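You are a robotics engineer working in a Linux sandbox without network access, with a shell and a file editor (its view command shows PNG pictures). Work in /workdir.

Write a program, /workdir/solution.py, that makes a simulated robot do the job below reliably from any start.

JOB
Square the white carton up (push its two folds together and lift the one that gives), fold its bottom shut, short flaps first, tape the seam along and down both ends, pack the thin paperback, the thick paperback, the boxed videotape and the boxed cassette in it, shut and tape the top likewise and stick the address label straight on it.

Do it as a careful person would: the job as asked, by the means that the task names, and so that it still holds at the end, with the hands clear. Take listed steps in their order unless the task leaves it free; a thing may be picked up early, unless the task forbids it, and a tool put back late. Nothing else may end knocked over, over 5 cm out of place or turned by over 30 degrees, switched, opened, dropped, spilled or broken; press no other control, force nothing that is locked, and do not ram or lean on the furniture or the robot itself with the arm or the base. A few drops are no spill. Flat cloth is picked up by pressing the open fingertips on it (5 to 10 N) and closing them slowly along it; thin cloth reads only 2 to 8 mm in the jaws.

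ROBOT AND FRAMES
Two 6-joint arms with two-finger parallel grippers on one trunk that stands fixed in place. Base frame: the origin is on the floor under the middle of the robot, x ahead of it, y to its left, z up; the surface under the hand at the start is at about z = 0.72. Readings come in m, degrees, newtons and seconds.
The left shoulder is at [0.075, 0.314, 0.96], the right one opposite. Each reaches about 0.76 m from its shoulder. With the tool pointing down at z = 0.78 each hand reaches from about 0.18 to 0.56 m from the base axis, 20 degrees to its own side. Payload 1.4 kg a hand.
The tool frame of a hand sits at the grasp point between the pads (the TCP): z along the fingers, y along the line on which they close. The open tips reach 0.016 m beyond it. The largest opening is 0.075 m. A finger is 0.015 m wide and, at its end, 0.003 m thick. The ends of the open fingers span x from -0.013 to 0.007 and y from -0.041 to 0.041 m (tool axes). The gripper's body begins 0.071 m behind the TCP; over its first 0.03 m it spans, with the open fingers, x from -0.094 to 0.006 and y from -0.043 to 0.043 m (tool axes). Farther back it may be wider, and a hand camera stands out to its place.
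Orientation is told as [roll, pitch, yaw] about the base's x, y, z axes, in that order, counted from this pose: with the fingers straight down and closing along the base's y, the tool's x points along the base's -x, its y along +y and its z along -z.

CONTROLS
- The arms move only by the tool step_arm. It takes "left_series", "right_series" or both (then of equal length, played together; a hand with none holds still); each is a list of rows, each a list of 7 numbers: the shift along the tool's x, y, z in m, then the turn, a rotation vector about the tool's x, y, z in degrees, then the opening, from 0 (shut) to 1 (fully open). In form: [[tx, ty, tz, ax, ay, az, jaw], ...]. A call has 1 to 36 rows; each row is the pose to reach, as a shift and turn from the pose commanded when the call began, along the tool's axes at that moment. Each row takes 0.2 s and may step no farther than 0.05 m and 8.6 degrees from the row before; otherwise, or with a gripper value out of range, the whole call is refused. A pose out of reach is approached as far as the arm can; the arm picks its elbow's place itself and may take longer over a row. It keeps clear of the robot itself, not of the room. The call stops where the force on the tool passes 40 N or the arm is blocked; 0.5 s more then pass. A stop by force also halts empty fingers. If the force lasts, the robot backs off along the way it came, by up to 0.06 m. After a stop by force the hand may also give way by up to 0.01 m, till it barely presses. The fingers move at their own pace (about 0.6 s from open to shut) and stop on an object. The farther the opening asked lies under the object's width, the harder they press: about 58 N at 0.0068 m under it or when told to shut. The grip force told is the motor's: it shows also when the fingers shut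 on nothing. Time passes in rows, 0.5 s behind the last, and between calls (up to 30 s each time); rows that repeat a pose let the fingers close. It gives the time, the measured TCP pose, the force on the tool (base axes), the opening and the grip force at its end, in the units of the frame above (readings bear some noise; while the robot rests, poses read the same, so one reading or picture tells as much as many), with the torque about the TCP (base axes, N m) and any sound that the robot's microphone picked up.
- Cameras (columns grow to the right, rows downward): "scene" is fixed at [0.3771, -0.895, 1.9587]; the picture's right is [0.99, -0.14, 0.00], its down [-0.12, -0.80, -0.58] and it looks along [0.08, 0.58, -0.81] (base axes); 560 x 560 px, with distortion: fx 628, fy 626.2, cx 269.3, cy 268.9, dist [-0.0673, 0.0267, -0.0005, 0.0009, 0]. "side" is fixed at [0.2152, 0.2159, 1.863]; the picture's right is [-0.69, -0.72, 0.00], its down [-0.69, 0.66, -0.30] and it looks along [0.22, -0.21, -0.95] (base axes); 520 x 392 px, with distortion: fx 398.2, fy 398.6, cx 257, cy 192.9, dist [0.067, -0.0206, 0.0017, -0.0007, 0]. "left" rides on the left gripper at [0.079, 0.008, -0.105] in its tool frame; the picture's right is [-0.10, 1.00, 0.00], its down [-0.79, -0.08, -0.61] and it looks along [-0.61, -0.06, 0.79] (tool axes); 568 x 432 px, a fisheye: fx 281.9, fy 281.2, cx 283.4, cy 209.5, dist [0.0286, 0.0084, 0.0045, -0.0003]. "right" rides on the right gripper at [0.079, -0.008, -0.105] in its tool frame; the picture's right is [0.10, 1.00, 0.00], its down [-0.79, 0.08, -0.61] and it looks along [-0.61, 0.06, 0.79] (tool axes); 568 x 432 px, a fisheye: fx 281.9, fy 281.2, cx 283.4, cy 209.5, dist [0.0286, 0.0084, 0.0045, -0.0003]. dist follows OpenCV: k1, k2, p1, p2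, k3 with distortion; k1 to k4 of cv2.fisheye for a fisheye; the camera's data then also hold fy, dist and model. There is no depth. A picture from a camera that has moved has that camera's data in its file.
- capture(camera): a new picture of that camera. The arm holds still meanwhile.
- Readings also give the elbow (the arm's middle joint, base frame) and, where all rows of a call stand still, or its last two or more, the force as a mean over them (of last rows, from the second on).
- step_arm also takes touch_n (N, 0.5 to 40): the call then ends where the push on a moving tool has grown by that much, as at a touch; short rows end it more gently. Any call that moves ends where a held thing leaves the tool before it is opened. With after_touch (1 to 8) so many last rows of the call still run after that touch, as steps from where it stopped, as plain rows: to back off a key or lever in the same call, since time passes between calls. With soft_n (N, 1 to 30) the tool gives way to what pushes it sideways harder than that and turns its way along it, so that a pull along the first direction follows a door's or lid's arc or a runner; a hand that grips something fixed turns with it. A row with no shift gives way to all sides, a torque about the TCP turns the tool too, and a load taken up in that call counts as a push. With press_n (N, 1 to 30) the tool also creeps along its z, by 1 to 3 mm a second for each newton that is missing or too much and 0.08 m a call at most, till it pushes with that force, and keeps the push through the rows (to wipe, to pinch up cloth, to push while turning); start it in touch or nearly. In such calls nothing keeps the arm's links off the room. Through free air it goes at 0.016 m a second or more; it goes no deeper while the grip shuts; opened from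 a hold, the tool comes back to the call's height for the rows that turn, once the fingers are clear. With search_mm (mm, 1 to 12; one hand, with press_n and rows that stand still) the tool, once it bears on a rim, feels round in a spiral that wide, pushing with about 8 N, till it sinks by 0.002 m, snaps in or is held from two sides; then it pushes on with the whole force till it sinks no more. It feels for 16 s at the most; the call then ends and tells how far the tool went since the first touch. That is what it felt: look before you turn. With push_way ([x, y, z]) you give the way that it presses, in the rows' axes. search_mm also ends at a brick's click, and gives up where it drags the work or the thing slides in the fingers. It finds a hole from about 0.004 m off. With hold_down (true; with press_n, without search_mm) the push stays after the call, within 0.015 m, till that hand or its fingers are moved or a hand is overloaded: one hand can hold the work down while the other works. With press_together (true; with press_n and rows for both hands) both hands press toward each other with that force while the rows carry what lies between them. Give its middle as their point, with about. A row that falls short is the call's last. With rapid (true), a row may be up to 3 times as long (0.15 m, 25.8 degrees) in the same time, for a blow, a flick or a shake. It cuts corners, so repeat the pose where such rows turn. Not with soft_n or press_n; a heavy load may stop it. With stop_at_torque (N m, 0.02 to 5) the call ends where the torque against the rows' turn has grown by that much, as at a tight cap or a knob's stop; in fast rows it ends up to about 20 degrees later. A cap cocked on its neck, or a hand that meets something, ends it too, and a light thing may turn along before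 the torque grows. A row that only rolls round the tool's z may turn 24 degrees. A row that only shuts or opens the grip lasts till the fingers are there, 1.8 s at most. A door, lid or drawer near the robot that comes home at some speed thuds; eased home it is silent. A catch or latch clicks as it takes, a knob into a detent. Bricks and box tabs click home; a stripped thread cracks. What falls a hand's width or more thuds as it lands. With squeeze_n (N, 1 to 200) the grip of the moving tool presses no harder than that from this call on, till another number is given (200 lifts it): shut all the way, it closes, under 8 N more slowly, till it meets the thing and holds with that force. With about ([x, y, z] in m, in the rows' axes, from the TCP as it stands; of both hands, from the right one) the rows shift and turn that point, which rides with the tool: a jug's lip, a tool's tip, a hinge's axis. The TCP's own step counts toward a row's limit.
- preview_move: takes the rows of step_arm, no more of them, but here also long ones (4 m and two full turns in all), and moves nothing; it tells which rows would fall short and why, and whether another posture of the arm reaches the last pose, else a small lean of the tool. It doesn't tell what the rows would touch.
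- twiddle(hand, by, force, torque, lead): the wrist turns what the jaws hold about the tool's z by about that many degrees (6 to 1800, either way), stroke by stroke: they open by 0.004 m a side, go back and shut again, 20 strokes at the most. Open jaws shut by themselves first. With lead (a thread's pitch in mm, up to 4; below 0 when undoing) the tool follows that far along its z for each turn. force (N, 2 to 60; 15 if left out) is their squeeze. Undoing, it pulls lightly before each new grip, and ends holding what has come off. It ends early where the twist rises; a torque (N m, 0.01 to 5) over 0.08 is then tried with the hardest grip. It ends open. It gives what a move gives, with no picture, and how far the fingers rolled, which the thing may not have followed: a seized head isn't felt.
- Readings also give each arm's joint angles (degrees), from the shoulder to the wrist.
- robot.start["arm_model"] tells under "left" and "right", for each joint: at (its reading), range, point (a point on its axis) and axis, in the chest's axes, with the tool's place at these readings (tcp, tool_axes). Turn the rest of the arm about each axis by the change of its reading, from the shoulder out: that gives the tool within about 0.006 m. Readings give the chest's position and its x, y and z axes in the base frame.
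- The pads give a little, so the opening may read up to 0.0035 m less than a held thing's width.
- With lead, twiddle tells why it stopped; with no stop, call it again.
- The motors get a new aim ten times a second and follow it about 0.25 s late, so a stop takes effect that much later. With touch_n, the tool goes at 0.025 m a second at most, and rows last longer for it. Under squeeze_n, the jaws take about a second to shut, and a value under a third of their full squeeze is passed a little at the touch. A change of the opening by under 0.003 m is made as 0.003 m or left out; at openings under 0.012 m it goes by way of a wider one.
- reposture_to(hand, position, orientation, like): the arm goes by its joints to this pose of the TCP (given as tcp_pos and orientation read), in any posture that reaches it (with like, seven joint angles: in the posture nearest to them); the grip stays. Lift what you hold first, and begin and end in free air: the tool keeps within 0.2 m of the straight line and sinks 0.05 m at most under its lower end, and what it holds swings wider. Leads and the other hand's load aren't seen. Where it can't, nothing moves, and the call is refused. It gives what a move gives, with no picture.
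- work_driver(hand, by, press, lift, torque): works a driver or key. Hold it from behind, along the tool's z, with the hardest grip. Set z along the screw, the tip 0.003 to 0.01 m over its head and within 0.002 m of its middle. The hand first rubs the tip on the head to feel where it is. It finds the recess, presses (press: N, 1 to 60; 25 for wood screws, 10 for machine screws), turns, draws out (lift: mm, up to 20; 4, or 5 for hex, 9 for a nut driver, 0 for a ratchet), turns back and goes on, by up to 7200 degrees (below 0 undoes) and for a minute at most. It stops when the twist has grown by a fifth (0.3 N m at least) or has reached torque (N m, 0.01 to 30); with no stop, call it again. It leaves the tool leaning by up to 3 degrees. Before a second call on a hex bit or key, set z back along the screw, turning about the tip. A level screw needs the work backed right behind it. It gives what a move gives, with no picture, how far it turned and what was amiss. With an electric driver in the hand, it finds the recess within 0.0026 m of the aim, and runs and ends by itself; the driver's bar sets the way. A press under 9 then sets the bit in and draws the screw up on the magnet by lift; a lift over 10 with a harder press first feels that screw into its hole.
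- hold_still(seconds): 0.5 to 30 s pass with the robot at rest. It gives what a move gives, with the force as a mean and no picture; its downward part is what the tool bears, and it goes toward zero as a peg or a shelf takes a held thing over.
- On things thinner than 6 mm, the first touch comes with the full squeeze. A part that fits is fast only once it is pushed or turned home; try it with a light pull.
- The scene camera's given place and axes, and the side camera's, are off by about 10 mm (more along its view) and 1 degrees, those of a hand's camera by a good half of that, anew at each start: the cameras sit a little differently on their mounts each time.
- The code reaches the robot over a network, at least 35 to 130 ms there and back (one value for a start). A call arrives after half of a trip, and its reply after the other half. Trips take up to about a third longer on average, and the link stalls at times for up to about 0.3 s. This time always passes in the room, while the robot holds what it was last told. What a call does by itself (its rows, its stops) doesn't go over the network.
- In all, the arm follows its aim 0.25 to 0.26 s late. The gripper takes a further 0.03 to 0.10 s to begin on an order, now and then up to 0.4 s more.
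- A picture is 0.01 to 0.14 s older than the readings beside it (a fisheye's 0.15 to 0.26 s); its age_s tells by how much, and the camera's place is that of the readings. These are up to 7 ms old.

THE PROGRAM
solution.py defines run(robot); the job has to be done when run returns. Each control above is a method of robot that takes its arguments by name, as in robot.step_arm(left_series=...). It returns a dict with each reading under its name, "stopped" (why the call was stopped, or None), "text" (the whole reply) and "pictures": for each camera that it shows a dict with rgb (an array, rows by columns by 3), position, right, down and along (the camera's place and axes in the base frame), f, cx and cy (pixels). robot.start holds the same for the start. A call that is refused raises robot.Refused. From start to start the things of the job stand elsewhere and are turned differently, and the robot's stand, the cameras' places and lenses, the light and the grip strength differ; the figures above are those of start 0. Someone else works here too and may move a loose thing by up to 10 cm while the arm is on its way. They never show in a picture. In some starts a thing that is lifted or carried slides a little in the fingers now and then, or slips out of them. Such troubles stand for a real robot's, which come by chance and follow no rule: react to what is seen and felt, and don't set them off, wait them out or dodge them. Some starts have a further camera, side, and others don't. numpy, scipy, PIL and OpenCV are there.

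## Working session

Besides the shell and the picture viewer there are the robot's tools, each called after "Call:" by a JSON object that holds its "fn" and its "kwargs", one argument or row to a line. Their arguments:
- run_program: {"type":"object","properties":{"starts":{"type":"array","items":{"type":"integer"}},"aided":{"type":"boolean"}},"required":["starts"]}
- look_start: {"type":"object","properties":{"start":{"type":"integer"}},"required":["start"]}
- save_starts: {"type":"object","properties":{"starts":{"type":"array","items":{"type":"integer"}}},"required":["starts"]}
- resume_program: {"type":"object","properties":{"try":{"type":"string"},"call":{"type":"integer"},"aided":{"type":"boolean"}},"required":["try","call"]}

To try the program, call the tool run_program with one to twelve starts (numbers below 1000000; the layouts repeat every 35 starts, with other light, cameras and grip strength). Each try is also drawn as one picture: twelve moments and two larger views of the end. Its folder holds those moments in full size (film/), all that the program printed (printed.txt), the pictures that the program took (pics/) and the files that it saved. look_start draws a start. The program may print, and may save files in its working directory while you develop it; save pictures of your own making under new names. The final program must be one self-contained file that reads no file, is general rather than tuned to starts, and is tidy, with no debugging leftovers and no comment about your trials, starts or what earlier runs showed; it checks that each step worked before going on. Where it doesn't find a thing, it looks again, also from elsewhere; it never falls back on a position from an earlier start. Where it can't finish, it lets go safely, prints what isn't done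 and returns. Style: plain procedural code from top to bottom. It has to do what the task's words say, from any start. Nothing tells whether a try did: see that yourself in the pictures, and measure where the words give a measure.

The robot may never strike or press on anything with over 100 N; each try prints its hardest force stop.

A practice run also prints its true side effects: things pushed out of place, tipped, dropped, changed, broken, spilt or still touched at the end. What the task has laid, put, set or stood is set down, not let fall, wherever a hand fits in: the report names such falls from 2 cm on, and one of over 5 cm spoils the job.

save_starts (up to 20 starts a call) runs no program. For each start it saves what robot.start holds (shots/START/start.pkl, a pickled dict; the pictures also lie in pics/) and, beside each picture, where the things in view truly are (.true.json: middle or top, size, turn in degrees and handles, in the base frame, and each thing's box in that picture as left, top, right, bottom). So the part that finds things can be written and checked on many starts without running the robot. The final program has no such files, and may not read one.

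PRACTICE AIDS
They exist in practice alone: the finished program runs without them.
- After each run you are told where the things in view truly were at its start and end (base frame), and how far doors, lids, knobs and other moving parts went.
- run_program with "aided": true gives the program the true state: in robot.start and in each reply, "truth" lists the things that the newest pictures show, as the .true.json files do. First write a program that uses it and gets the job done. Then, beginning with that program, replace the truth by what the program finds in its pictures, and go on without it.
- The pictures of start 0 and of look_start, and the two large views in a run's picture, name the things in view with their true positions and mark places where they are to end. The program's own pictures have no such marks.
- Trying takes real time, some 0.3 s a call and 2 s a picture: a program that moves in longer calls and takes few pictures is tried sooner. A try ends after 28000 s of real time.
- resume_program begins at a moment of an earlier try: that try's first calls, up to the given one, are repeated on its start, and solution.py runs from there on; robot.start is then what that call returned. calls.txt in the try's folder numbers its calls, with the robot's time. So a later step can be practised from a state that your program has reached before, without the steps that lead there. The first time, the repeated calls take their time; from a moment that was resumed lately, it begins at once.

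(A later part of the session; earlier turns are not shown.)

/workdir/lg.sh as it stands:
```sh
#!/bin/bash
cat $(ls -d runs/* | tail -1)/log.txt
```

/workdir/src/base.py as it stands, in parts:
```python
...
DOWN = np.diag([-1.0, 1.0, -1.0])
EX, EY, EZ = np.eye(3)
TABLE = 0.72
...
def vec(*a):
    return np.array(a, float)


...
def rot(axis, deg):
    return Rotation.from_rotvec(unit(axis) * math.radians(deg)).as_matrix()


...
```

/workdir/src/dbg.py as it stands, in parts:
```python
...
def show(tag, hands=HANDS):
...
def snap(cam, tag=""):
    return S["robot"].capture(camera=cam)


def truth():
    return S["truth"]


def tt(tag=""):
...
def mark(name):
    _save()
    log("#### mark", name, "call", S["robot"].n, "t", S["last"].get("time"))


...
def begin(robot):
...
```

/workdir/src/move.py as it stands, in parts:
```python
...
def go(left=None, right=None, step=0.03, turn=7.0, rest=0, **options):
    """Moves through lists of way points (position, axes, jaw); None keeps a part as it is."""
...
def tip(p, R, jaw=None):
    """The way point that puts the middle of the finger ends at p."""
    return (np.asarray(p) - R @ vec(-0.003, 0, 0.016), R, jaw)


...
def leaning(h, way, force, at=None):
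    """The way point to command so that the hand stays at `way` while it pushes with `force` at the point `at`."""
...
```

```bash
cd /workdir; ./lg.sh; ls runs
```

```text
30 5 12 [-0.5  0.5] [ 2.2 17.2  9. ] [ 0.  -8.3 -2.6] [(2.0, 0), (2.0, 0), (2.0, 0), (2.0, 1), (2.0, 3)]
   T  t=20.7: C[0.422, 0.09, 0.722] yaw -89.0 tilt 0; bb=0 bf=0.1 bl=0 tb=0 tf=0 tl=0 wb=178 wl=2
30 5 20 [-0.4  2.2] [ 3.6 19.   6.8] [  0.2 -16.   -2.7] [(2.0, 0), (2.0, 0), (2.0, 1), (2.0, 2), (2.0, 3)]
   T  t=31.6: C[0.422, 0.095, 0.722] yaw -89.0 tilt 0; bb=0.1 bf=0.1 bl=0 tb=0.1 tf=0.1 tl=0 wb=178 wl=2
30 5 30 [-0.3  2.2] [-0.5 26.7  3.1] [  0.  -24.8  -1.3] [(2.0, 0), (2.5, 0), (3.1, 0), (5.9, 0), (9.9, 0)]
   T  t=44.2: C[0.422, 0.1, 0.722] yaw -89.0 tilt 0; bb=0.1 bf=0.1 bl=0 tb=0.1 tf=0.1 tl=0 wb=178 wl=2
   !! call 28 step_arm stopped in row 5 (left hand): the force on the tool passed its limit at 44 N (the readings are from after the stop); the commanded pose is now the mea
   !! call 29 step_arm stopped in row 5 (left hand): the force on the tool passed its limit at 46 N (the readings are from after the stop); the commanded pose is now the mea
38 5 20 [25.2  4.7] [-2.1  1.2 14. ] [ 2.8  0.5 -0.7] [(2.0, 0)]
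   !! call 30 step_arm stopped in row 5 (left hand): the force on the tool passed its limit at 41 N (the readings are from after the stop); the commanded pose is now the mea
   T  t=51.7: C[0.422, 0.105, 0.722] yaw -89.0 tilt 0; bb=0.1 bf=0.1 bl=0 tb=0.1 tf=0.1 tl=0 wb=178 wl=2
   !! call 32 step_arm stopped in row 4 (left hand): the force on the tool passed its limit at 52 N (the readings are from after the stop); the commanded pose is now the mea
   !! call 33 step_arm stopped in row 5 (left hand): the force on the tool passed its limit at 44 N (the readings are from after the stop); the commanded pose is now the mea
38 5 30 [28.6  4.7] [1.5 1.4 8.4] [ 0.  -0.8 -0.1] [(2.0, 0)]
   !! call 34 step_arm stopped in row 5 (left hand): the force on the tool passed its limit at 40 N (the readings are from after the stop); the commanded pose is now the mea
   T  t=60.5: C[0.421, 0.11, 0.722] yaw -88.0 tilt 0; bb=0.1 bf=0.1 bl=0 tb=0.1 tf=0.1 tl=0 wb=178 wl=2
22 5 20 [-0.5  1.6] [ 3.1 22.4  8.9] [  1.6 -16.7  -2. ] [(2.0, 0), (2.0, 0), (2.0, 0), (2.0, 1), (2.0, 3)]
   T  t=71.7: C[0.421, 0.119, 0.722] yaw -89.0 tilt 0; bb=0.1 bf=0.1 bl=0 tb=0.1 tf=0.1 tl=0 wb=178 wl=2
22 5 30 [-0.5  1.8] [ 3.4 31.4  7.9] [  0.6 -26.4  -1.2] [(2.0, 0), (2.0, 0), (3.1, 0), (6.1, 0), (10.5, 0)]
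   T  t=84.2: C[0.419, 0.125, 0.722] yaw -88.0 tilt 0; bb=0.1 bf=0.1 bl=0 tb=0.1 tf=0.1 tl=0 wb=178 wl=2
003_start9
004_start9
005_start9
006_start9
007_start9
008_start9
009_start28
010_start8
011_start9
012_start9
013_start9
```

```bash
cd /workdir; ls; cat src/base.py; cat src/move.py; cat src/dbg.py; cat mk.sh lg.sh last.sh
```

```text
dev.py
exp
last.sh
lg.sh
mk.sh
mont.py
pics
runs
shots
solution.py
src
start0
summ.py
v
import math
import numpy as np
import cv2
from scipy.spatial.transform import Rotation, Slerp
from scipy.optimize import least_squares

HANDS = ("left", "right")
DOWN = np.diag([-1.0, 1.0, -1.0])
EX, EY, EZ = np.eye(3)
TABLE = 0.72
S = {}


def vec(*a):
    return np.array(a, float)


def unit(v):
    v = np.asarray(v, float)
    return v / np.linalg.norm(v)


def rot(axis, deg):
    return Rotation.from_rotvec(unit(axis) * math.radians(deg)).as_matrix()


def rotvec(R):
    return np.degrees(Rotation.from_matrix(R).as_rotvec())


def from_rpy(rpy):
    return Rotation.from_euler("xyz", rpy, degrees=True).as_matrix() @ DOWN


def to_rpy(R):
    return Rotation.from_matrix(R @ DOWN).as_euler("xyz", degrees=True)


def axes(z, x=None, y=None):
    """Tool axes from the fingers' direction and a wish for the tool's x or y."""
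    z = unit(z)
    if x is not None:
        y = unit(np.cross(z, x))
    else:
        y = unit(np.asarray(y, float) - z * np.dot(y, z))
    return np.column_stack([np.cross(y, z), y, z])


# ---------------------------------------------------------------- arm model

JOINTS = [0, 1, 3, 4, 5, 6]


def load_arms(start):
    chest = np.array(start["chest position"])
    A = np.array(start["chest axes"]).T
    for h in HANDS:
        m = start["arm_model"][h]
        U, _, V = np.linalg.svd(A @ np.array(m["tool_axes"]).T)
        S[h] = dict(at=np.array(m["at"])[JOINTS], range=np.array(m["range"])[JOINTS],
                    point=chest + np.array(m["point"])[JOINTS] @ A.T,
                    axis=np.array([unit(A @ m["axis"][j]) for j in JOINTS]),
                    tcp=chest + A @ m["tcp"], tool=U @ V)


def forward(h, q):
    """TCP, tool axes, joint points and joint axes at the joint angles q."""
    m = S[h]
    R, t = np.eye(3), np.zeros(3)
    points, dirs = [], []
    for a, c, d in zip(m["axis"], m["point"], np.radians(q - m["at"])):
        points.append(R @ c + t)
        dirs.append(R @ a)
        J = cv2.Rodrigues(a * d)[0]
        t = t + R @ (c - J @ c)
        R = R @ J
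    return R @ m["tcp"] + t, R @ m["tool"], np.array(points), np.array(dirs)


def inverse(h, p, R, q=None):
    """Joint angles for a pose, and the least room (degrees) left to a joint's limit; below 0 if out of reach."""
    m = S[h]
    q = np.array(m["at"] if q is None else q, float)
    lo, hi = m["range"].T
    for _ in range(60):
        pc, Rc, points, dirs = forward(h, q)
        e = np.r_[p - pc, 0.3 * cv2.Rodrigues(R @ Rc.T)[0].ravel()]
        if np.linalg.norm(e) < 2e-4:
            return q, float(min((q - lo).min(), (hi - q).min()))
        J = np.vstack([np.cross(dirs, pc - points).T, 0.3 * dirs.T])
        dq = np.degrees(J.T @ np.linalg.solve(J @ J.T + 2e-4 * np.eye(6), e))
        q = np.clip(q + dq * min(1.0, 25 / np.abs(dq).max()), lo - 40, hi + 40)
    return q, -99.0


# ---------------------------------------------------------------- moving

def note(r):
    S["last"] = r
    for h in HANDS:
        if h + "_tcp_pos" in r:
            S[h]["p"] = np.array(r[h + "_tcp_pos"])
            S[h]["R"] = from_rpy(r[h + "_orientation"])
            S[h]["q"] = np.array(r[h + "_joint angles"])[JOINTS]
            S[h]["width"] = r[h + "_width"]
            S[h]["force"] = np.array(r[h + "_wrist_force"])
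    return r


def begin(robot):
    S["robot"] = robot
    load_arms(robot.start)
    note(robot.start)
    for h in HANDS:
        S[h]["aim"] = (S[h]["p"].copy(), S[h]["R"].copy())
        S[h]["jaw"] = min(1.0, S[h]["width"] / 0.075)


def blend(a, b, t):
    return a[0] + t * (b[0] - a[0]), a[1] @ Rotation.from_rotvec(t * Rotation.from_matrix(a[1].T @ b[1]).as_rotvec()).as_matrix()


def play(tracks, **options):
    """Runs rows of absolute (position, axes, jaw) for one or both hands."""
    n = len(next(iter(tracks.values())))
    for k in range(0, n, 36):
        series = {}
        for h, track in tracks.items():
            p0, R0 = S[h]["aim"]
            series[h + "_series"] = [[float(v) for v in np.r_[R0.T @ (p - p0), rotvec(R0.T @ R), jaw]]
                                     for p, R, jaw in track[k:k + 36]]
        r = note(S["robot"].step_arm(**series, **options))
        for h, track in tracks.items():
            p, R, S[h]["jaw"] = track[k:k + 36][-1]
            S[h]["aim"] = (S[h]["p"].copy(), S[h]["R"].copy()) if r["stopped"] else (p, R)
        if r["stopped"]:
            break
    return r


def go(left=None, right=None, step=0.03, turn=7.0, rest=0, **options):
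    """Moves through lists of way points (position, axes, jaw); None keeps a part as it is."""
    ways = {h: w if isinstance(w, list) else [w] for h, w in (("left", left), ("right", right)) if w is not None}
    now = {h: (*S[h]["aim"], S[h]["jaw"]) for h in ways}
    tracks = {h: [] for h in ways}
    for k in range(max(len(w) for w in ways.values())):
        to = {}
        for h, w in ways.items():
            given = (tuple(w[k]) + (None, None))[:3] if k < len(w) else (None, None, None)
            to[h] = tuple(old if new is None else new for old, new in zip(now[h], given))
        n = max(max(1, math.ceil(np.linalg.norm(to[h][0] - now[h][0]) / step - 1e-6),
                    math.ceil(np.linalg.norm(rotvec(now[h][1].T @ to[h][1])) / turn - 1e-6)) for h in ways)
        for h in ways:
            tracks[h] += [(*blend(now[h], to[h], (i + 1) / n), to[h][2]) for i in range(n)]
        now = to
    for h in ways:
        tracks[h] += [now[h]] * rest
    return play(tracks, **options)


def tip(p, R, jaw=None):
    """The way point that puts the middle of the finger ends at p."""
    return (np.asarray(p) - R @ vec(-0.003, 0, 0.016), R, jaw)


STIFF = vec(250, 320, 300, 17, 14, 8)


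def leaning(h, way, force, at=None):
    """The way point to command so that the hand stays at `way` while it pushes with `force` at the point `at`."""
    p, R = way[:2]
    q, _ = inverse(h, p, R, S[h]["q"])
    _, _, points, dirs = forward(h, q)
    at = p + R @ vec(0, 0, 0.016) if at is None else at
    torque = np.cross(dirs, at - points) @ force
    p0, R0, _, _ = forward(h, q)
    p1, R1, _, _ = forward(h, q + np.degrees(torque / STIFF))
    return (p + p1 - p0, R1 @ R0.T @ R) + tuple(way[2:])


# ---------------------------------------------------------------- debugging
import pickle as _pickle, base64 as _b64, zlib as _zlib
np.set_printoptions(precision=4, suppress=True, linewidth=200)
_shots = [0]
_RESUME = None


def log(*a):
    with open("log.txt", "a") as f:
        print(*a, file=f)


def show(tag, hands=HANDS):
    r = S["last"]
    out = f"[{tag}] t={r.get('time')} {(r.get('stopped') or '')[:70]}"
    for h in hands:
        m = S[h]
        out += f"\n   {h[0]} p={m['p']} err={np.round((m['p'] - m['aim'][0]) * 1000)} rerr={np.round(rotvec(m['R'] @ m['aim'][1].T))} F={m['force']} w={m['width']} q={np.round(m['q'])}"
    log(out)


def snap(cam, tag=""):
    return S["robot"].capture(camera=cam)


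def truth():
    return S["truth"]


def tt(tag=""):
    out = f"   T {tag} t={S['last'].get('time')}:"
    parts = []
    for n, t in truth().items():
        if not t.get("fresh"):
            continue
        if n == "white carton":
            out += f" C{t['centre']} yaw {t['yaw']} tilt {t['tilt']};"
        elif "now" in t:
            w = n.split()
            parts.append(f"{w[3][0]}{w[2][0]}={t['now']:g}")
    log(out, " ".join(sorted(parts)))


class _Proxy:
    def __init__(self, robot, n):
        self._r, self.n, self.start, self.Refused = robot, n, robot.start, robot.Refused

    def __getattr__(self, name):
        f = getattr(self._r, name)

        def call(**kw):
            _save()
            r = f(**kw)
            self.n += 1
            _seen(r)
            if name == "capture":
                _pickle.dump(dict(r=r, state={h: dict(S[h]) for h in HANDS}), open(f"cap_{self.n:04d}_{kw['camera']}.pkl", "wb"))
            elif r.get("stopped") and "as much as was asked" not in r["stopped"]:
                log("   !! call", self.n, name, r["stopped"][:150])
            if "sound" in r.get("text", "") or "heard" in r.get("text", ""):
                log("   ~~ call", self.n, [l for l in r["text"].split("\n") if "sound" in l or "heard" in l])
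            return r
        return call


def _seen(r):
    for t in S.setdefault("truth", {}).values():
        t["fresh"] = False
    for t in r.get("truth") or []:
        S["truth"][t["name"]] = dict(t, fresh=True)


def _save():
    st = {k: v for k, v in S.items() if k != "robot"}
    st["last"] = {k: v for k, v in st["last"].items() if k != "pictures"}
    with open("states.pkl", "ab") as f:
        _pickle.dump((S["robot"].n, st), f)


def mark(name):
    _save()
    log("#### mark", name, "call", S["robot"].n, "t", S["last"].get("time"))


_begin = begin
def begin(robot):
    if _RESUME:
        n, st = _pickle.loads(_zlib.decompress(_b64.b64decode(_RESUME)))
        S.update(st)
        S["robot"] = _Proxy(robot, n)
        note(robot.start)
    else:
        _begin(_Proxy(robot, 0))
    _seen(robot.start)
    return S["robot"]
#!/bin/bash
# usage: [RES=run:call] mk.sh exp/file.py [more src names]
f=$1; shift
cat src/base.py src/move.py > solution.py
for s in "$@"; do cat src/$s.py >> solution.py; done
cat src/dbg.py >> solution.py
if [ -n "$RES" ]; then python3 - >> solution.py <<P
import pickle,glob,base64,zlib
run,call="$RES".split(':')
d=glob.glob('runs/'+run+'*')[0]; best=None
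with open(d+'/states.pkl','rb') as f:
    while True:
        try: n,st=pickle.load(f)
        except EOFError: break
        if n==int(call) and (best is None or True): best=(n,st)
assert best
print('_RESUME = "%s"'%base64.b64encode(zlib.compress(pickle.dumps(best))).decode())
P
fi
cat $f >> solution.py
python3 -c "import ast;ast.parse(open('solution.py').read())"
#!/bin/bash
cat $(ls -d runs/* | tail -1)/log.txt
#!/bin/bash
# montage of the last run's pictures of a camera: last.sh cam cols scale [x0 y0 x1 y1]
python3 - "$@" <<'P'
import sys,glob,cv2
from mont import mont
import os
d=os.environ.get('RUN') or sorted(glob.glob('runs/*'))[-1]
cam,cols,sc=sys.argv[1],int(sys.argv[2]),float(sys.argv[3])
f=sorted(glob.glob(d+f'/pics/*_{cam}.png'))[1:]
sel=os.environ.get('SEL')
if sel: f=eval('f['+sel+']') if ':' in sel else [f[int(i)] for i in sel.split(',')]
ims=[cv2.imread(x) for x in f]
if len(sys.argv)>4:
    x0,y0,x1,y1=map(int,sys.argv[4:8]); ims=[i[y0:y1,x0:x1] for i in ims]
mont(ims,'v/a.png',cols,sc,[x.split('/')[-1][:-4] for x in f]); print(d,len(f))
P
```

```bash
cd /workdir; cat exp/e2.py; ls exp runs; cat dev.py; cat summ.py
```

```text
def run(robot):
    robot = begin(robot)
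    wall = lambda: truth()["white carton left wall"]["now"]
    for tl, tr, F in ((30, 5, 12), (30, 5, 20), (30, 5, 30), (38, 5, 20), (38, 5, 30), (22, 5, 20), (22, 5, 30)):
        t = truth()["white carton"]
        c = vec(*t["centre"]) - 0.01 * EX; c[2] = TABLE
        v = rot(EZ, t["yaw"] + 90) @ EY
        RL, RR = rot(EX, -tl) @ DOWN, rot(EX, tr) @ DOWN
        L, Rr = c + 0.112 * v, c - 0.262 * v
        go(left=[tip(L + [0, 0.015, 0.04], RL), tip(L + [0, 0.012, -0.003], RL)], right=[tip(Rr + [0, -0.015, 0.04], RR), tip(Rr + [0, -0.012, 0], RR)], step=0.015)
        out = []
        for push, lift in ((2, 0), (F, 0), (F, 0.007), (F, 0.014), (F, 0.025)):
            r = go(left=leaning("left", tip(L, RL), -v * push - 3 * EZ), right=leaning("right", tip(Rr + EZ * lift, RR), v * push), step=0.008, turn=3)
            out.append((wall(), truth()["white carton"]["tilt"]))
            if push == 2: z = [(S[h]["p"] + S[h]["R"][:, 2] * 0.016)[2] - TABLE for h in HANDS]
            if r["stopped"]:
                break
        log(tl, tr, F, np.round(np.array(z) * 1000, 1), S["left"]["force"], S["right"]["force"], out)
        go(left=leaning("left", tip(L, RL), -v * 2 - 3 * EZ), right=leaning("right", tip(Rr + EZ * 0.01, RR), v * 2), step=0.008, turn=3)
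        go(left=[tip(L + [0, 0.012, 0], RL), tip(L + [0, 0.015, 0.04], RL)], right=[tip(Rr + [0, -0.012, 0], RR), tip(Rr + [0, -0.015, 0.04], RR)], step=0.015); tt()
exp:
e1.py
e2.py

runs:
003_start9
004_start9
005_start9
006_start9
007_start9
008_start9
009_start28
010_start8
011_start9
012_start9
013_start9
import pickle,glob,sys
exec(open('/workdir/src/base.py').read()); exec(open('/workdir/src/move.py').read())
np.set_printoptions(precision=4, suppress=True, linewidth=200)
def start(s): return pickle.load(open(f'/workdir/shots/{s}/start.pkl','rb'))
def calls(d):
    out=[]
    with open(d+'/calls.pkl','rb') as f:
        while True:
            try: out.append(pickle.load(f))
            except EOFError: return out
def lastrun(k=-1): return sorted(glob.glob('/workdir/runs/*'))[k]
load_arms(start(9))
import json,glob,pickle,os
for s in range(40):
    T={}
    cams=[]
    for c in ['scene','right','left','side']:
        p=f'shots/{s}/pics/000_{c}.true.json'
        if os.path.exists(p):
            cams.append(c)
            for t in json.load(open(p))['things']: T.setdefault(t['name'],t)
    d=pickle.load(open(f'shots/{s}/start.pkl','rb'))
    print('==',s,cams,d['left_tcp_pos'],d['right_tcp_pos'],d['chest position'], d['pictures']['scene']['position'], d['pictures']['scene']['rgb'].shape)
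    for n,t in T.items():
        if 'flap' in n or 'wall' in n: continue
        print('   ',n,t.get('centre',t.get('top')),t.get('size'),t.get('yaw'),t.get('foot_top_z'),t.get('handles',''))
```

View /workdir/start0/pics/000_scene.png

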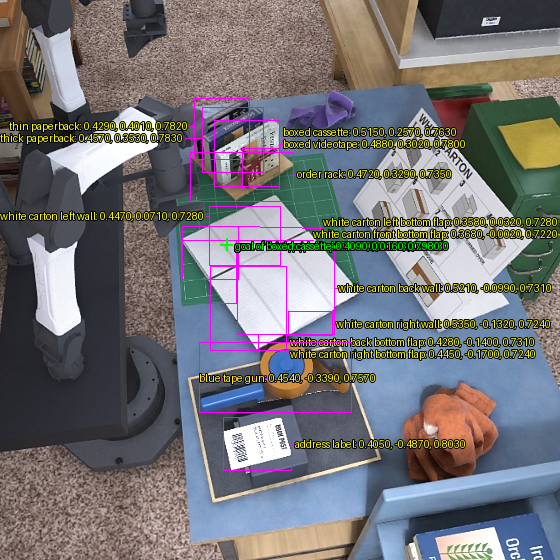

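```bash
cd /workdir; python3 summ.py | head -24; python3 - <<'P'
import json
for c in ['scene','side']:
    d=json.load(open(f'shots/9/pics/000_{c}.true.json'))
    for t in d['things']:
        print(t)
    break
P
ls v; cat mont.py; ls runs/013_start9 runs/013_start9/film
```

```text
== 0 ['scene', 'right', 'left', 'side'] [0.2253, 0.4968, 1.017] [0.2665, -0.0647, 0.9948] [-0.0, 0.0001, 0.9599] [ 0.3771 -0.895   1.9587] (560, 560, 3)
    white carton [0.461, 0.038, 0.722] [0.22, 0.126, 0.004] -67.0 [0.72, 0.723] 
    thin paperback [0.429, 0.401, 0.782] [0.108, 0.176, 0.02] -59.0 [0.728, 0.836] 
    white carton inside [0.409, 0.016, 0.798] [0.208, 0.138] -67.0 None 
    thick paperback [0.457, 0.353, 0.783] [0.11, 0.178, 0.03] -59.0 [0.728, 0.838] 
    boxed videotape [0.488, 0.302, 0.78] [0.105, 0.19, 0.027] -59.0 [0.728, 0.833] 
    boxed cassette [0.515, 0.257, 0.763] [0.07, 0.109, 0.017] -59.0 [0.728, 0.798] 
    address label [0.405, -0.487, 0.803] [0.076, 0.114, 0.0] -84.0 [0.802, 0.804] 
    blue tape gun [0.454, -0.339, 0.757] [0.307, 0.125, 0.058] 8.0 [0.728, 0.786] [[0.364, -0.369, 0.757]]
    order rack [0.472, 0.329, 0.735] [0.205, 0.2, 0.03] -59.0 [0.72, 0.75] 
== 1 ['scene', 'right', 'left', 'side'] [0.2064, 0.5153, 0.9939] [0.2687, -0.0497, 0.9951] [-0.0003, -0.0001, 0.9599] [ 0.4167 -0.8015  1.5619] (560, 560, 3)
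    white carton [0.446, 0.051, 0.722] [0.22, 0.126, 0.004] -84.0 [0.72, 0.723] 
    thin paperback [0.518, 0.333, 0.782] [0.108, 0.176, 0.02] 118.0 [0.728, 0.836] 
    white carton inside [0.389, 0.045, 0.798] [0.208, 0.138] -84.0 None 
    thick paperback [0.491, 0.382, 0.783] [0.11, 0.178, 0.03] 118.0 [0.728, 0.838] 
    boxed videotape [0.463, 0.435, 0.78] [0.105, 0.19, 0.027] 118.0 [0.728, 0.833] 
    boxed cassette [0.438, 0.481, 0.763] [0.07, 0.109, 0.017] 118.0 [0.728, 0.798] 
    address label [0.443, -0.47, 0.803] [0.076, 0.114, 0.0] -72.0 [0.802, 0.804] 
    order rack [0.478, 0.407, 0.735] [0.205, 0.2, 0.03] 118.0 [0.72, 0.75] 
== 2 ['scene', 'right', 'left', 'side'] [0.2687, 0.2898, 0.9942] [0.4001, -0.3022, 0.8845] [-0.0, 0.0001, 0.9601] [ 0.0112 -0.3631  1.6682] (560, 560, 3)
    white carton [0.394, 0.095, 0.722] [0.22, 0.126, 0.004] -90.0 [0.72, 0.723] 
    thin paperback [0.353, 0.474, 0.782] [0.108, 0.176, 0.02] -88.0 [0.728, 0.836] 
    white carton inside [0.337, 0.095, 0.798] [0.208, 0.138] -90.0 None 
    thick paperback [0.356, 0.418, 0.783] [0.11, 0.178, 0.03] -88.0 [0.728, 0.838] 
{'name': 'white carton', 'centre': [0.495, 0.045, 0.722], 'size': [0.22, 0.126, 0.004], 'yaw': -90.0, 'tilt': 0, 'foot_top_z': [0.72, 0.723], 'box': [231, 332, 290, 357]}
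{'name': 'thin paperback', 'centre': [0.639, 0.417, 0.782], 'size': [0.108, 0.176, 0.02], 'yaw': -132.0, 'tilt': 90, 'foot_top_z': [0.728, 0.836], 'box': [98, 368, 151, 481]}
{'name': 'white carton inside', 'top': [0.437, 0.045, 0.798], 'size': [0.208, 0.138], 'yaw': -90.0}
{'name': 'thick paperback', 'centre': [0.601, 0.375, 0.783], 'size': [0.11, 0.178, 0.03], 'yaw': -132.0, 'tilt': 90, 'foot_top_z': [0.728, 0.838], 'box': [126, 354, 183, 470]}
{'name': 'boxed videotape', 'centre': [0.561, 0.331, 0.78], 'size': [0.105, 0.19, 0.027], 'yaw': -132.0, 'tilt': 90, 'foot_top_z': [0.728, 0.833], 'box': [159, 341, 215, 458]}
{'name': 'boxed cassette', 'centre': [0.525, 0.292, 0.763], 'size': [0.07, 0.109, 0.017], 'yaw': -132.0, 'tilt': 90, 'foot_top_z': [0.728, 0.798], 'box': [199, 358, 231, 425]}
{'name': 'address label', 'centre': [0.445, -0.448, 0.803], 'size': [0.076, 0.114, 0.0], 'yaw': -90.0, 'tilt': 0, 'foot_top_z': [0.802, 0.804], 'box': [352, 117, 392, 142]}
{'name': 'white carton back bottom flap', 'centre': [0.393, -0.105, 0.731], 'handles': [[0.363, -0.141, 0.731]], 'moves': 'turns', 'axis': [0.0, -1.0, 0.0], 'pivot': [0.431, -0.105, 0.731], 'now': 0.0, 'shut_open': [90.0, 0.0], 'box': [317, 222, 380, 308]}
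{'name': 'white carton front bottom flap', 'centre': [0.393, 0.045, 0.722], 'handles': [[0.363, 0.081, 0.722]], 'moves': 'turns', 'axis': [0.0, 1.0, 0.0], 'pivot': [0.431, 0.045, 0.722], 'now': 0.0, 'shut_open': [90.0, 0.0], 'box': [290, 288, 359, 370]}
{'name': 'white carton left bottom flap', 'centre': [0.397, 0.08, 0.728], 'handles': [[0.367, 0.056, 0.729]], 'moves': 'turns', 'axis': [0.0, -1.0, 0.03], 'pivot': [0.435, 0.08, 0.728], 'now': 0.0, 'shut_open': [90.0, 0.0], 'box': [288, 296, 348, 368]}
{'name': 'white carton back wall', 'centre': [0.494, -0.105, 0.731], 'moves': 'turns', 'axis': [-1.0, 0.0, 0.0], 'pivot': [0.494, -0.215, 0.729], 'now': 178.0, 'shut_open': [90.0, 0.0], 'box': [261, 204, 350, 296]}
{'name': 'white carton left wall', 'centre': [0.495, 0.08, 0.728], 'moves': 'turns', 'axis': [-1.0, 0.0, 0.0], 'pivot': [0.495, 0.005, 0.729], 'now': 2.0, 'shut_open': [90.0, 0.0], 'box': [233, 277, 315, 356]}
{'name': 'white carton back top flap', 'centre': [0.596, -0.105, 0.731], 'handles': [[0.626, -0.105, 0.731]], 'moves': 'turns', 'axis': [0.0, 1.0, 0.0], 'pivot': [0.558, -0.105, 0.731], 'now': 0.0, 'shut_open': [90.0, 0.0], 'box': [230, 195, 298, 275]}
{'name': 'white carton front top flap', 'centre': [0.596, 0.045, 0.722], 'handles': [[0.626, 0.045, 0.722]], 'moves': 'turns', 'axis': [0.0, -1.0, 0.0], 'pivot': [0.558, 0.045, 0.722], 'now': 0.0, 'shut_open': [90.0, 0.0], 'box': [200, 264, 262, 333]}
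{'name': 'white carton left top flap', 'centre': [0.592, 0.08, 0.728], 'handles': [[0.622, 0.08, 0.728]], 'moves': 'turns', 'axis': [0.0, 1.0, -0.03], 'pivot': [0.554, 0.08, 0.728], 'now': 0.0, 'shut_open': [90.0, 0.0], 'box': [201, 265, 262, 333]}
{'name': 'blue tape gun', 'centre': [0.508, -0.306, 0.757], 'size': [0.307, 0.125, 0.058], 'yaw': 2.0, 'tilt': 0, 'foot_top_z': [0.728, 0.786], 'handles': [[0.416, -0.327, 0.757]], 'box': [280, 137, 387, 199]}
a.png
b.png
import sys,cv2,numpy as np
def mont(files,out,cols=3,scale=1.0,labels=None):
    ims=[cv2.imread(f) if isinstance(f,str) else f for f in files]
    ims=[cv2.resize(i,None,fx=scale,fy=scale,interpolation=cv2.INTER_CUBIC if scale>1 else cv2.INTER_AREA) for i in ims]
    h=max(i.shape[0] for i in ims); w=max(i.shape[1] for i in ims)
    rows=(len(ims)+cols-1)//cols
    M=np.zeros((rows*h,cols*w,3),np.uint8)
    for k,i in enumerate(ims):
        r,c=divmod(k,cols); M[r*h:r*h+i.shape[0],c*w:c*w+i.shape[1]]=i
        lab=labels[k] if labels else (files[k].split('/')[-1] if isinstance(files[k],str) else str(k))
        cv2.putText(M,lab,(c*w+3,r*h+14),0,0.5,(0,255,255),1)
    cv2.imwrite(out,M)
if __name__=='__main__':
    mont(sys.argv[4:],sys.argv[1],int(sys.argv[2]),float(sys.argv[3]))
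runs/013_start9:
calls.txt
film
film.png
log.txt
printed.txt
solution.py
states.pkl

runs/013_start9/film:
00_0s.png
01_6s.png
02_18s.png
03_23s.png
04_30s.png
05_43s.png
06_48s.png
07_59s.png
08_65s.png
09_72s.png
10_83s.png
11_84s.pngTraceback (most recent call last):
  File "/workdir/summ.py", line 14, in <module>
    print('   ',n,t.get('centre',t.get('top')),t.get('size'),t.get('yaw'),t.get('foot_top_z'),t.get('handles',''))
    ~~~~~^^^^^^^^^^^^^^^^^^^^^^^^^^^^^^^^^^^^^^^^^^^^^^^^^^^^^^^^^^^^^^^^^^^^^^^^^^^^^^^^^^^^^^^^^^^^^^^^^^^^^^^^^
BrokenPipeError: [Errno 32] Broken pipe
```

```bash
cd /workdir; cat > exp/e2.py <<'E'


def run(robot):
    robot = begin(robot)
    t = truth()["white carton"]
    c = vec(*t["centre"]) - 0.0 * EX; c[2] = TABLE
    v = rot(EZ, t["yaw"] + 90) @ EY
    RL, RR = rot(EX, -25) @ DOWN, rot(EX, 5) @ DOWN
    L, B = c + 0.112 * v, c - 0.11 * v
    arc = lambda a, r=0.152: B + r * (-v * math.cos(math.radians(a)) + EZ * math.sin(math.radians(a)))
    Rr = arc(0)
    go(left=[tip(L + [0, 0.015, 0.04], RL), tip(L + [0, 0.012, -0.003], RL)], right=[tip(Rr + [0, -0.015, 0.04], RR), tip(Rr + [0, -0.012, 0], RR)], step=0.015)
    for push, a in ((2, 0), (30, 0), (30, 3), (30, 6), (28, 10), (20, 15), (12, 20), (6, 30), (3, 45), (2, 60), (2, 75)):
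        r = go(left=leaning("left", tip(L, RL), -v * push - 3 * EZ), right=leaning("right", tip(arc(a) - EZ * min(0.015, a * 0.0003), RR), v * push), step=0.008, turn=3)
        show(f"{push} {a}"); tt()
    mark("a75")
    snap("scene")
    for top in (75, 90, 105):
        go(right=[tip(arc(a) - 0.015 * EZ - 0.005 * v, RR) for a in np.linspace(60, top, 4)], step=0.02); tt(f"at {top}")
        go(right=[tip(arc(a) - 0.015 * EZ - 0.02 * v, RR) for a in np.linspace(top, 30, 6)], step=0.02); tt("released")
        robot.hold_still(seconds=3); tt("later")
        snap("scene")
E
RES=012:3 ./mk.sh exp/e2.py
```

```text
(no output)
```

Call:
{"fn": "resume_program", "kwargs": {
  "try": "012_start9",
  "call": 3,
  "aided": true
}}

```text
start 9: the program ran to its end; ended at 54 s after 25 calls; force stops 0; side effects: post carton is still touched; picture: runs/014_start9/film.png
truly, at the start (base frame, m): white carton middle [0.495, 0.045, 0.722], turned -90.0 degrees; thin paperback middle [0.639, 0.417, 0.782], turned -132.0 degrees; white carton inside top [0.437, 0.045, 0.798], turned -90.0 degrees; thick paperback middle [0.601, 0.375, 0.783], turned -132.0 degrees; boxed videotape middle [0.561, 0.331, 0.78], turned -132.0 degrees; boxed cassette middle [0.525, 0.292, 0.763], turned -132.0 degrees; address label middle [0.445, -0.448, 0.803], turned -90.0 degrees; white carton back bottom flap middle [0.393, -0.105, 0.731], turned to 0.0 degrees (shut 90.0, open 0.0); white carton front bottom flap middle [0.393, 0.045, 0.722], turned to 0.0 degrees (shut 90.0, open 0.0); white carton left bottom flap middle [0.397, 0.08, 0.728], turned to 0.0 degrees (shut 90.0, open 0.0); white carton back wall middle [0.494, -0.105, 0.731], turned to 178.0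 degrees (shut 90.0, open 0.0); white carton left wall middle [0.495, 0.08, 0.728], turned to 2.0 degrees (shut 90.0, open 0.0); white carton back top flap middle [0.596, -0.105, 0.731], turned to 0.0 degrees (shut 90.0, open 0.0); white carton front top flap middle [0.596, 0.045, 0.722], turned to 0.0 degrees (shut 90.0, open 0.0); white carton left top flap middle [0.592, 0.08, 0.728], turned to 0.0 degrees (shut 90.0, open 0.0); blue tape gun middle [0.508, -0.306, 0.757], turned 2.0 degrees
truly, at the end (base frame, m): white carton middle [0.421, 0.087, 0.722], turned -90.0 degrees; thin paperback middle [0.639, 0.417, 0.782], turned -132.0 degrees; white carton inside top [0.364, 0.087, 0.798], turned -90.0 degrees; thick paperback middle [0.601, 0.375, 0.783], turned -132.0 degrees; boxed videotape middle [0.561, 0.331, 0.78], turned -132.0 degrees; boxed cassette middle [0.525, 0.292, 0.763], turned -132.0 degrees; address label middle [0.445, -0.448, 0.803], turned -90.0 degrees; white carton left wall middle [0.421, 0.129, 0.755], turned to 23.5 degrees (shut 90.0, open 0.0); white carton right wall middle [0.422, -0.093, 0.752], turned to 23.5 degrees (shut 90.0, open 0.0); white carton left bottom flap middle [0.323, 0.128, 0.755], turned to 0.0 degrees (shut 90.0, open 0.0); white carton left top flap middle [0.518, 0.129, 0.755], turned to 0.0 degrees (shut 90.0, open 0.0); white carton back wall middle [0.421, -0.051, 0.785], turned to 156.5 degrees (shut 90.0, open 0.0); white carton right bottom flap middle [0.324, -0.093, 0.752], turned to -0.0 degrees (shut 90.0, open 0.0); white carton front bottom flap middle [0.319, 0.086, 0.722], turned to 0.2 degrees (shut 90.0, open 0.0); white carton front top flap middle [0.522, 0.087, 0.722], turned to 0.1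 degrees (shut 90.0, open 0.0); white carton back bottom flap middle [0.32, -0.051, 0.785], turned to 0.0 degrees (shut 90.0, open 0.0)
truly, parts that move: white carton back bottom flap turns from 90 (shut) to 0 (open) degrees: 0 at the start, 0 to 0 on the way, 0 at the end; white carton front bottom flap turns from 90 (shut) to 0 (open) degrees: 0 at the start, 0 to 0.2 on the way, 0.2 at the end; white carton left bottom flap turns from 90 (shut) to 0 (open) degrees: 0 at the start, 0 to 0 on the way, 0 at the end; white carton back wall turns from 90 (shut) to 0 (open) degrees: 178 at the start, 110.1 to 178 on the way, 156.5 at the end; white carton left wall turns from 90 (shut) to 0 (open) degrees: 2 at the start, 2 to 69.9 on the way, 23.5 at the end; white carton back top flap turns from 90 (shut) to 0 (open) degrees: 0 at the start, 0 to 0 on the way, 0 at the end; white carton front top flap turns from 90 (shut) to 0 (open) degrees: 0 at the start, 0 to 0.1 on the way, 0.1 at the end; white carton left top flap turns from 90 (shut) to 0 (open) degrees: 0 at the start, 0 to 0 on the way, 0 at the end
```

```bash
cd /workdir; ./lg.sh; ./last.sh scene 2 1
```

```text
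[2 0] t=13.6 
   l p=[0.4118 0.2092 0.7342] err=[-5. 13.  1.] rerr=[ 3.  1. -1.] F=[ 1.2 11.  12. ] w=0.0 q=[ 4. 48. 99. 32. 68.  4.]
   r p=[ 0.4225 -0.1812  0.7367] err=[-1. -4.  0.] rerr=[-1.  0.  1.] F=[-4.8 -3.1  1.9] w=0.0 q=[14. 49. 93. 37. 85. 14.]
   T  t=13.6: C[0.422, 0.083, 0.722] yaw -89.0 tilt 0; bb=0 bf=0.1 bl=0 tb=0 tf=0 tl=0 wb=178 wl=2
[30 0] t=16.4 
   l p=[0.4131 0.1945 0.7364] err=[ -1.  61. -33.] rerr=[19. -3. -3.] F=[ 4.3 29.5  5. ] w=0.0 q=[  5.  48. 100.  30.  65.   6.]
   r p=[ 0.4211 -0.17    0.7394] err=[ -5. -73. -22.] rerr=[-20.  -1.   5.] F=[  0.3 -27.9   1.4] w=0.0 q=[15. 49. 92. 37. 82. 15.]
   T  t=16.4: C[0.422, 0.087, 0.722] yaw -89.0 tilt 0; bb=0 bf=0.1 bl=0 tb=0 tf=0 tl=0 wb=178 wl=2
[30 3] t=17.2 
   l p=[0.4131 0.1944 0.7364] err=[ -1.  60. -33.] rerr=[19. -3. -3.] F=[ 5.1 28.8  3.9] w=0.0 q=[  5.  48. 100.  30.  65.   6.]
   r p=[ 0.4213 -0.1696  0.7427] err=[ -4. -73. -25.] rerr=[-20.  -2.   5.] F=[  4.7 -27.3  -3. ] w=0.0 q=[15. 49. 92. 38. 82. 15.]
   T  t=17.2: C[0.422, 0.087, 0.723] yaw -89.0 tilt 1; bb=0 bf=0.1 bl=0 tb=0 tf=0 tl=0 wb=178 wl=2
[30 6] t=18.0 
   l p=[0.4131 0.1944 0.7364] err=[ -1.  60. -33.] rerr=[19. -3. -3.] F=[ 4.9 28.5  4.2] w=0.0 q=[  5.  48. 100.  30.  65.   6.]
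   r p=[ 0.4211 -0.1691  0.7486] err=[ -5. -73. -26.] rerr=[-20.  -1.   5.] F=[  0.2 -28.5  -3.2] w=0.0 q=[15. 48. 92. 38. 83. 15.]
   T  t=18.0: C[0.422, 0.087, 0.725] yaw -89.0 tilt 1; bb=0 bf=0.1 bl=0 tb=0 tf=0 tl=0 wb=178 wl=2
[28 10] t=18.8 
   l p=[0.4131 0.1949 0.7359] err=[ -2.  57. -30.] rerr=[18. -3. -3.] F=[-5.6 27.4  5.4] w=0.0 q=[  5.  48. 100.  30.  65.   6.]
   r p=[ 0.4199 -0.1692  0.758 ] err=[ -6. -69. -24.] rerr=[-19.  -1.   5.] F=[  1.9 -26.   -3.1] w=0.0 q=[15. 47. 92. 40. 83. 15.]
   T  t=18.8: C[0.422, 0.087, 0.727] yaw -89.0 tilt 3; bb=0 bf=0.1 bl=0 tb=0 tf=0 tl=0 wb=178 wl=2
[20 15] t=19.9 
   l p=[0.4132 0.197  0.7353] err=[ -3.  42. -19.] rerr=[13. -1. -2.] F=[-2.3 17.6  5.6] w=0.0 q=[  5.  48. 100.  30.  66.   6.]
   r p=[ 0.4205 -0.1703  0.7694] err=[ -5. -51. -15.] rerr=[-13.  -0.   4.] F=[  1.  -19.6  -2.7] w=0.0 q=[15. 46. 91. 42. 84. 15.]
   T  t=19.9: C[0.422, 0.087, 0.731] yaw -89.0 tilt 5; bb=0 bf=0.1 bl=0 tb=0 tf=0 tl=0 wb=178 wl=2
[12 20] t=21.1 
   l p=[0.4136 0.1986 0.735 ] err=[-3. 26. -9.] rerr=[ 8.  0. -1.] F=[ 1.5 12.2  4.9] w=0.0 q=[ 5. 48. 99. 31. 66.  6.]
   r p=[ 0.4204 -0.171   0.7804] err=[ -4. -33.  -8.] rerr=[-8.  0.  2.] F=[ -0.2 -13.2  -2.7] w=0.0 q=[16. 44. 90. 44. 84. 15.]
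   T  t=21.1: C[0.422, 0.087, 0.734] yaw -89.0 tilt 6; bb=0 bf=0.1 bl=0 tb=0 tf=0 tl=0 wb=178 wl=2
[6 30] t=22.3 
   l p=[0.4137 0.2006 0.7347] err=[-3. 14. -3.] rerr=[ 4.  0. -0.] F=[2.9 6.8 3.3] w=0.0 q=[ 4. 48. 99. 31. 66.  5.]
   r p=[ 0.4199 -0.1692  0.7998] err=[ -4. -24.  -6.] rerr=[-6.  0.  2.] F=[-0.3 -9.7 -2.2] w=0.0 q=[17. 42. 89. 48. 86. 16.]
   T  t=22.3: C[0.421, 0.088, 0.74] yaw -89.0 tilt 9; bb=0 bf=0.1 bl=0 tb=0 tf=0 tl=0 wb=178 wl=2
[3 45] t=23.7 
   l p=[0.4135 0.2014 0.7345] err=[-3.  7.  0.] rerr=[ 2.  0. -0.] F=[3.6 5.2 5.9] w=0.0 q=[  4.  48. 100.  31.  66.   5.]
   r p=[ 0.4193 -0.1626  0.8259] err=[ -3. -33.  -5.] rerr=[-8.  1.  2.] F=[  1.8 -11.6  -0.8] w=0.0 q=[19. 42. 84. 56. 90. 17.]
   T  t=23.7: C[0.421, 0.09, 0.747] yaw -89.0 tilt 13; bb=0 bf=0.1 bl=0 tb=0 tf=0 tl=0 wb=178 wl=2
[2 60] t=25.2 
   l p=[0.4136 0.2027 0.7346] err=[-3.  6.  1.] rerr=[ 1.  0. -0.] F=[4.6 5.4 5. ] w=0.0 q=[  4.  48. 100.  30.  66.   4.]
   r p=[ 0.4145 -0.1513  0.8551] err=[ -7. -50.   2.] rerr=[-13.   1.   3.] F=[ -5.  -19.2   4.5] w=0.0 q=[23. 42. 77. 65. 95. 20.]
   T  t=25.2: C[0.42, 0.093, 0.756] yaw -90.0 tilt 18; bb=0 bf=0.1 bl=0 tb=0 tf=0 tl=0 wb=178 wl=2
[2 75] t=26.8 
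   l p=[0.4137 0.2039 0.7343] err=[-3.  7.  1.] rerr=[ 1.  0. -1.] F=[2.5 5.6 4.5] w=0.0 q=[  4.  48. 100.  30.  66.   4.]
   r p=[ 0.4096 -0.1096  0.8711] err=[-12. -45.   3.] rerr=[-12.   1.   3.] F=[-5.6 -7.9  0.6] w=0.0 q=[28. 44. 68. 71. 94. 25.]
   T  t=26.8: C[0.418, 0.088, 0.727] yaw -91.0 tilt 2; bb=-0 bf=0.1 bl=0 tb=-0 tf=0 tl=0 wb=125.6 wl=54.4
#### mark a75 call 15 t 26.8
   T at 75 t=28.7: C[0.422, 0.087, 0.724] yaw -89.0 tilt 0; bb=0 bf=0.2 bl=0 tb=0 tf=0 tl=0 wb=110.1 wl=69.9
   T released t=31.5: C[0.421, 0.087, 0.722] yaw -90.0 tilt 0; bb=0 bf=0.2 bl=0 tb=0 tf=0.1 tl=0 wb=156.5 wl=23.5
   T later t=31.5: C[0.421, 0.087, 0.722] yaw -90.0 tilt 0; bb=0 bf=0.2 bl=0 tb=0 tf=0.1 tl=0 wb=156.5 wl=23.5
   T at 90 t=37.9: C[0.421, 0.087, 0.722] yaw -90.0 tilt 0; bb=0 bf=0.2 bl=0 tb=0 tf=0.1 tl=0 wb=156.5 wl=23.5
   T released t=40.6: C[0.421, 0.087, 0.722] yaw -90.0 tilt 0; bb=0 bf=0.2 bl=0 tb=0 tf=0.1 tl=0 wb=156.5 wl=23.5
   T later t=40.6: C[0.421, 0.087, 0.722] yaw -90.0 tilt 0; bb=0 bf=0.2 bl=0 tb=0 tf=0.1 tl=0 wb=156.5 wl=23.5
   T at 105 t=47.2: C[0.421, 0.087, 0.722] yaw -90.0 tilt 0; bb=0 bf=0.2 bl=0 tb=0 tf=0.1 tl=0 wb=156.5 wl=23.5
   T released t=50.0: C[0.421, 0.087, 0.722] yaw -90.0 tilt 0; bb=0 bf=0.2 bl=0 tb=0 tf=0.1 tl=0 wb=156.5 wl=23.5
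   T later t=50.0: C[0.421, 0.087, 0.722] yaw -90.0 tilt 0; bb=0 bf=0.2 bl=0 tb=0 tf=0.1 tl=0 wb=156.5 wl=23.5
runs/014_start9 3
```

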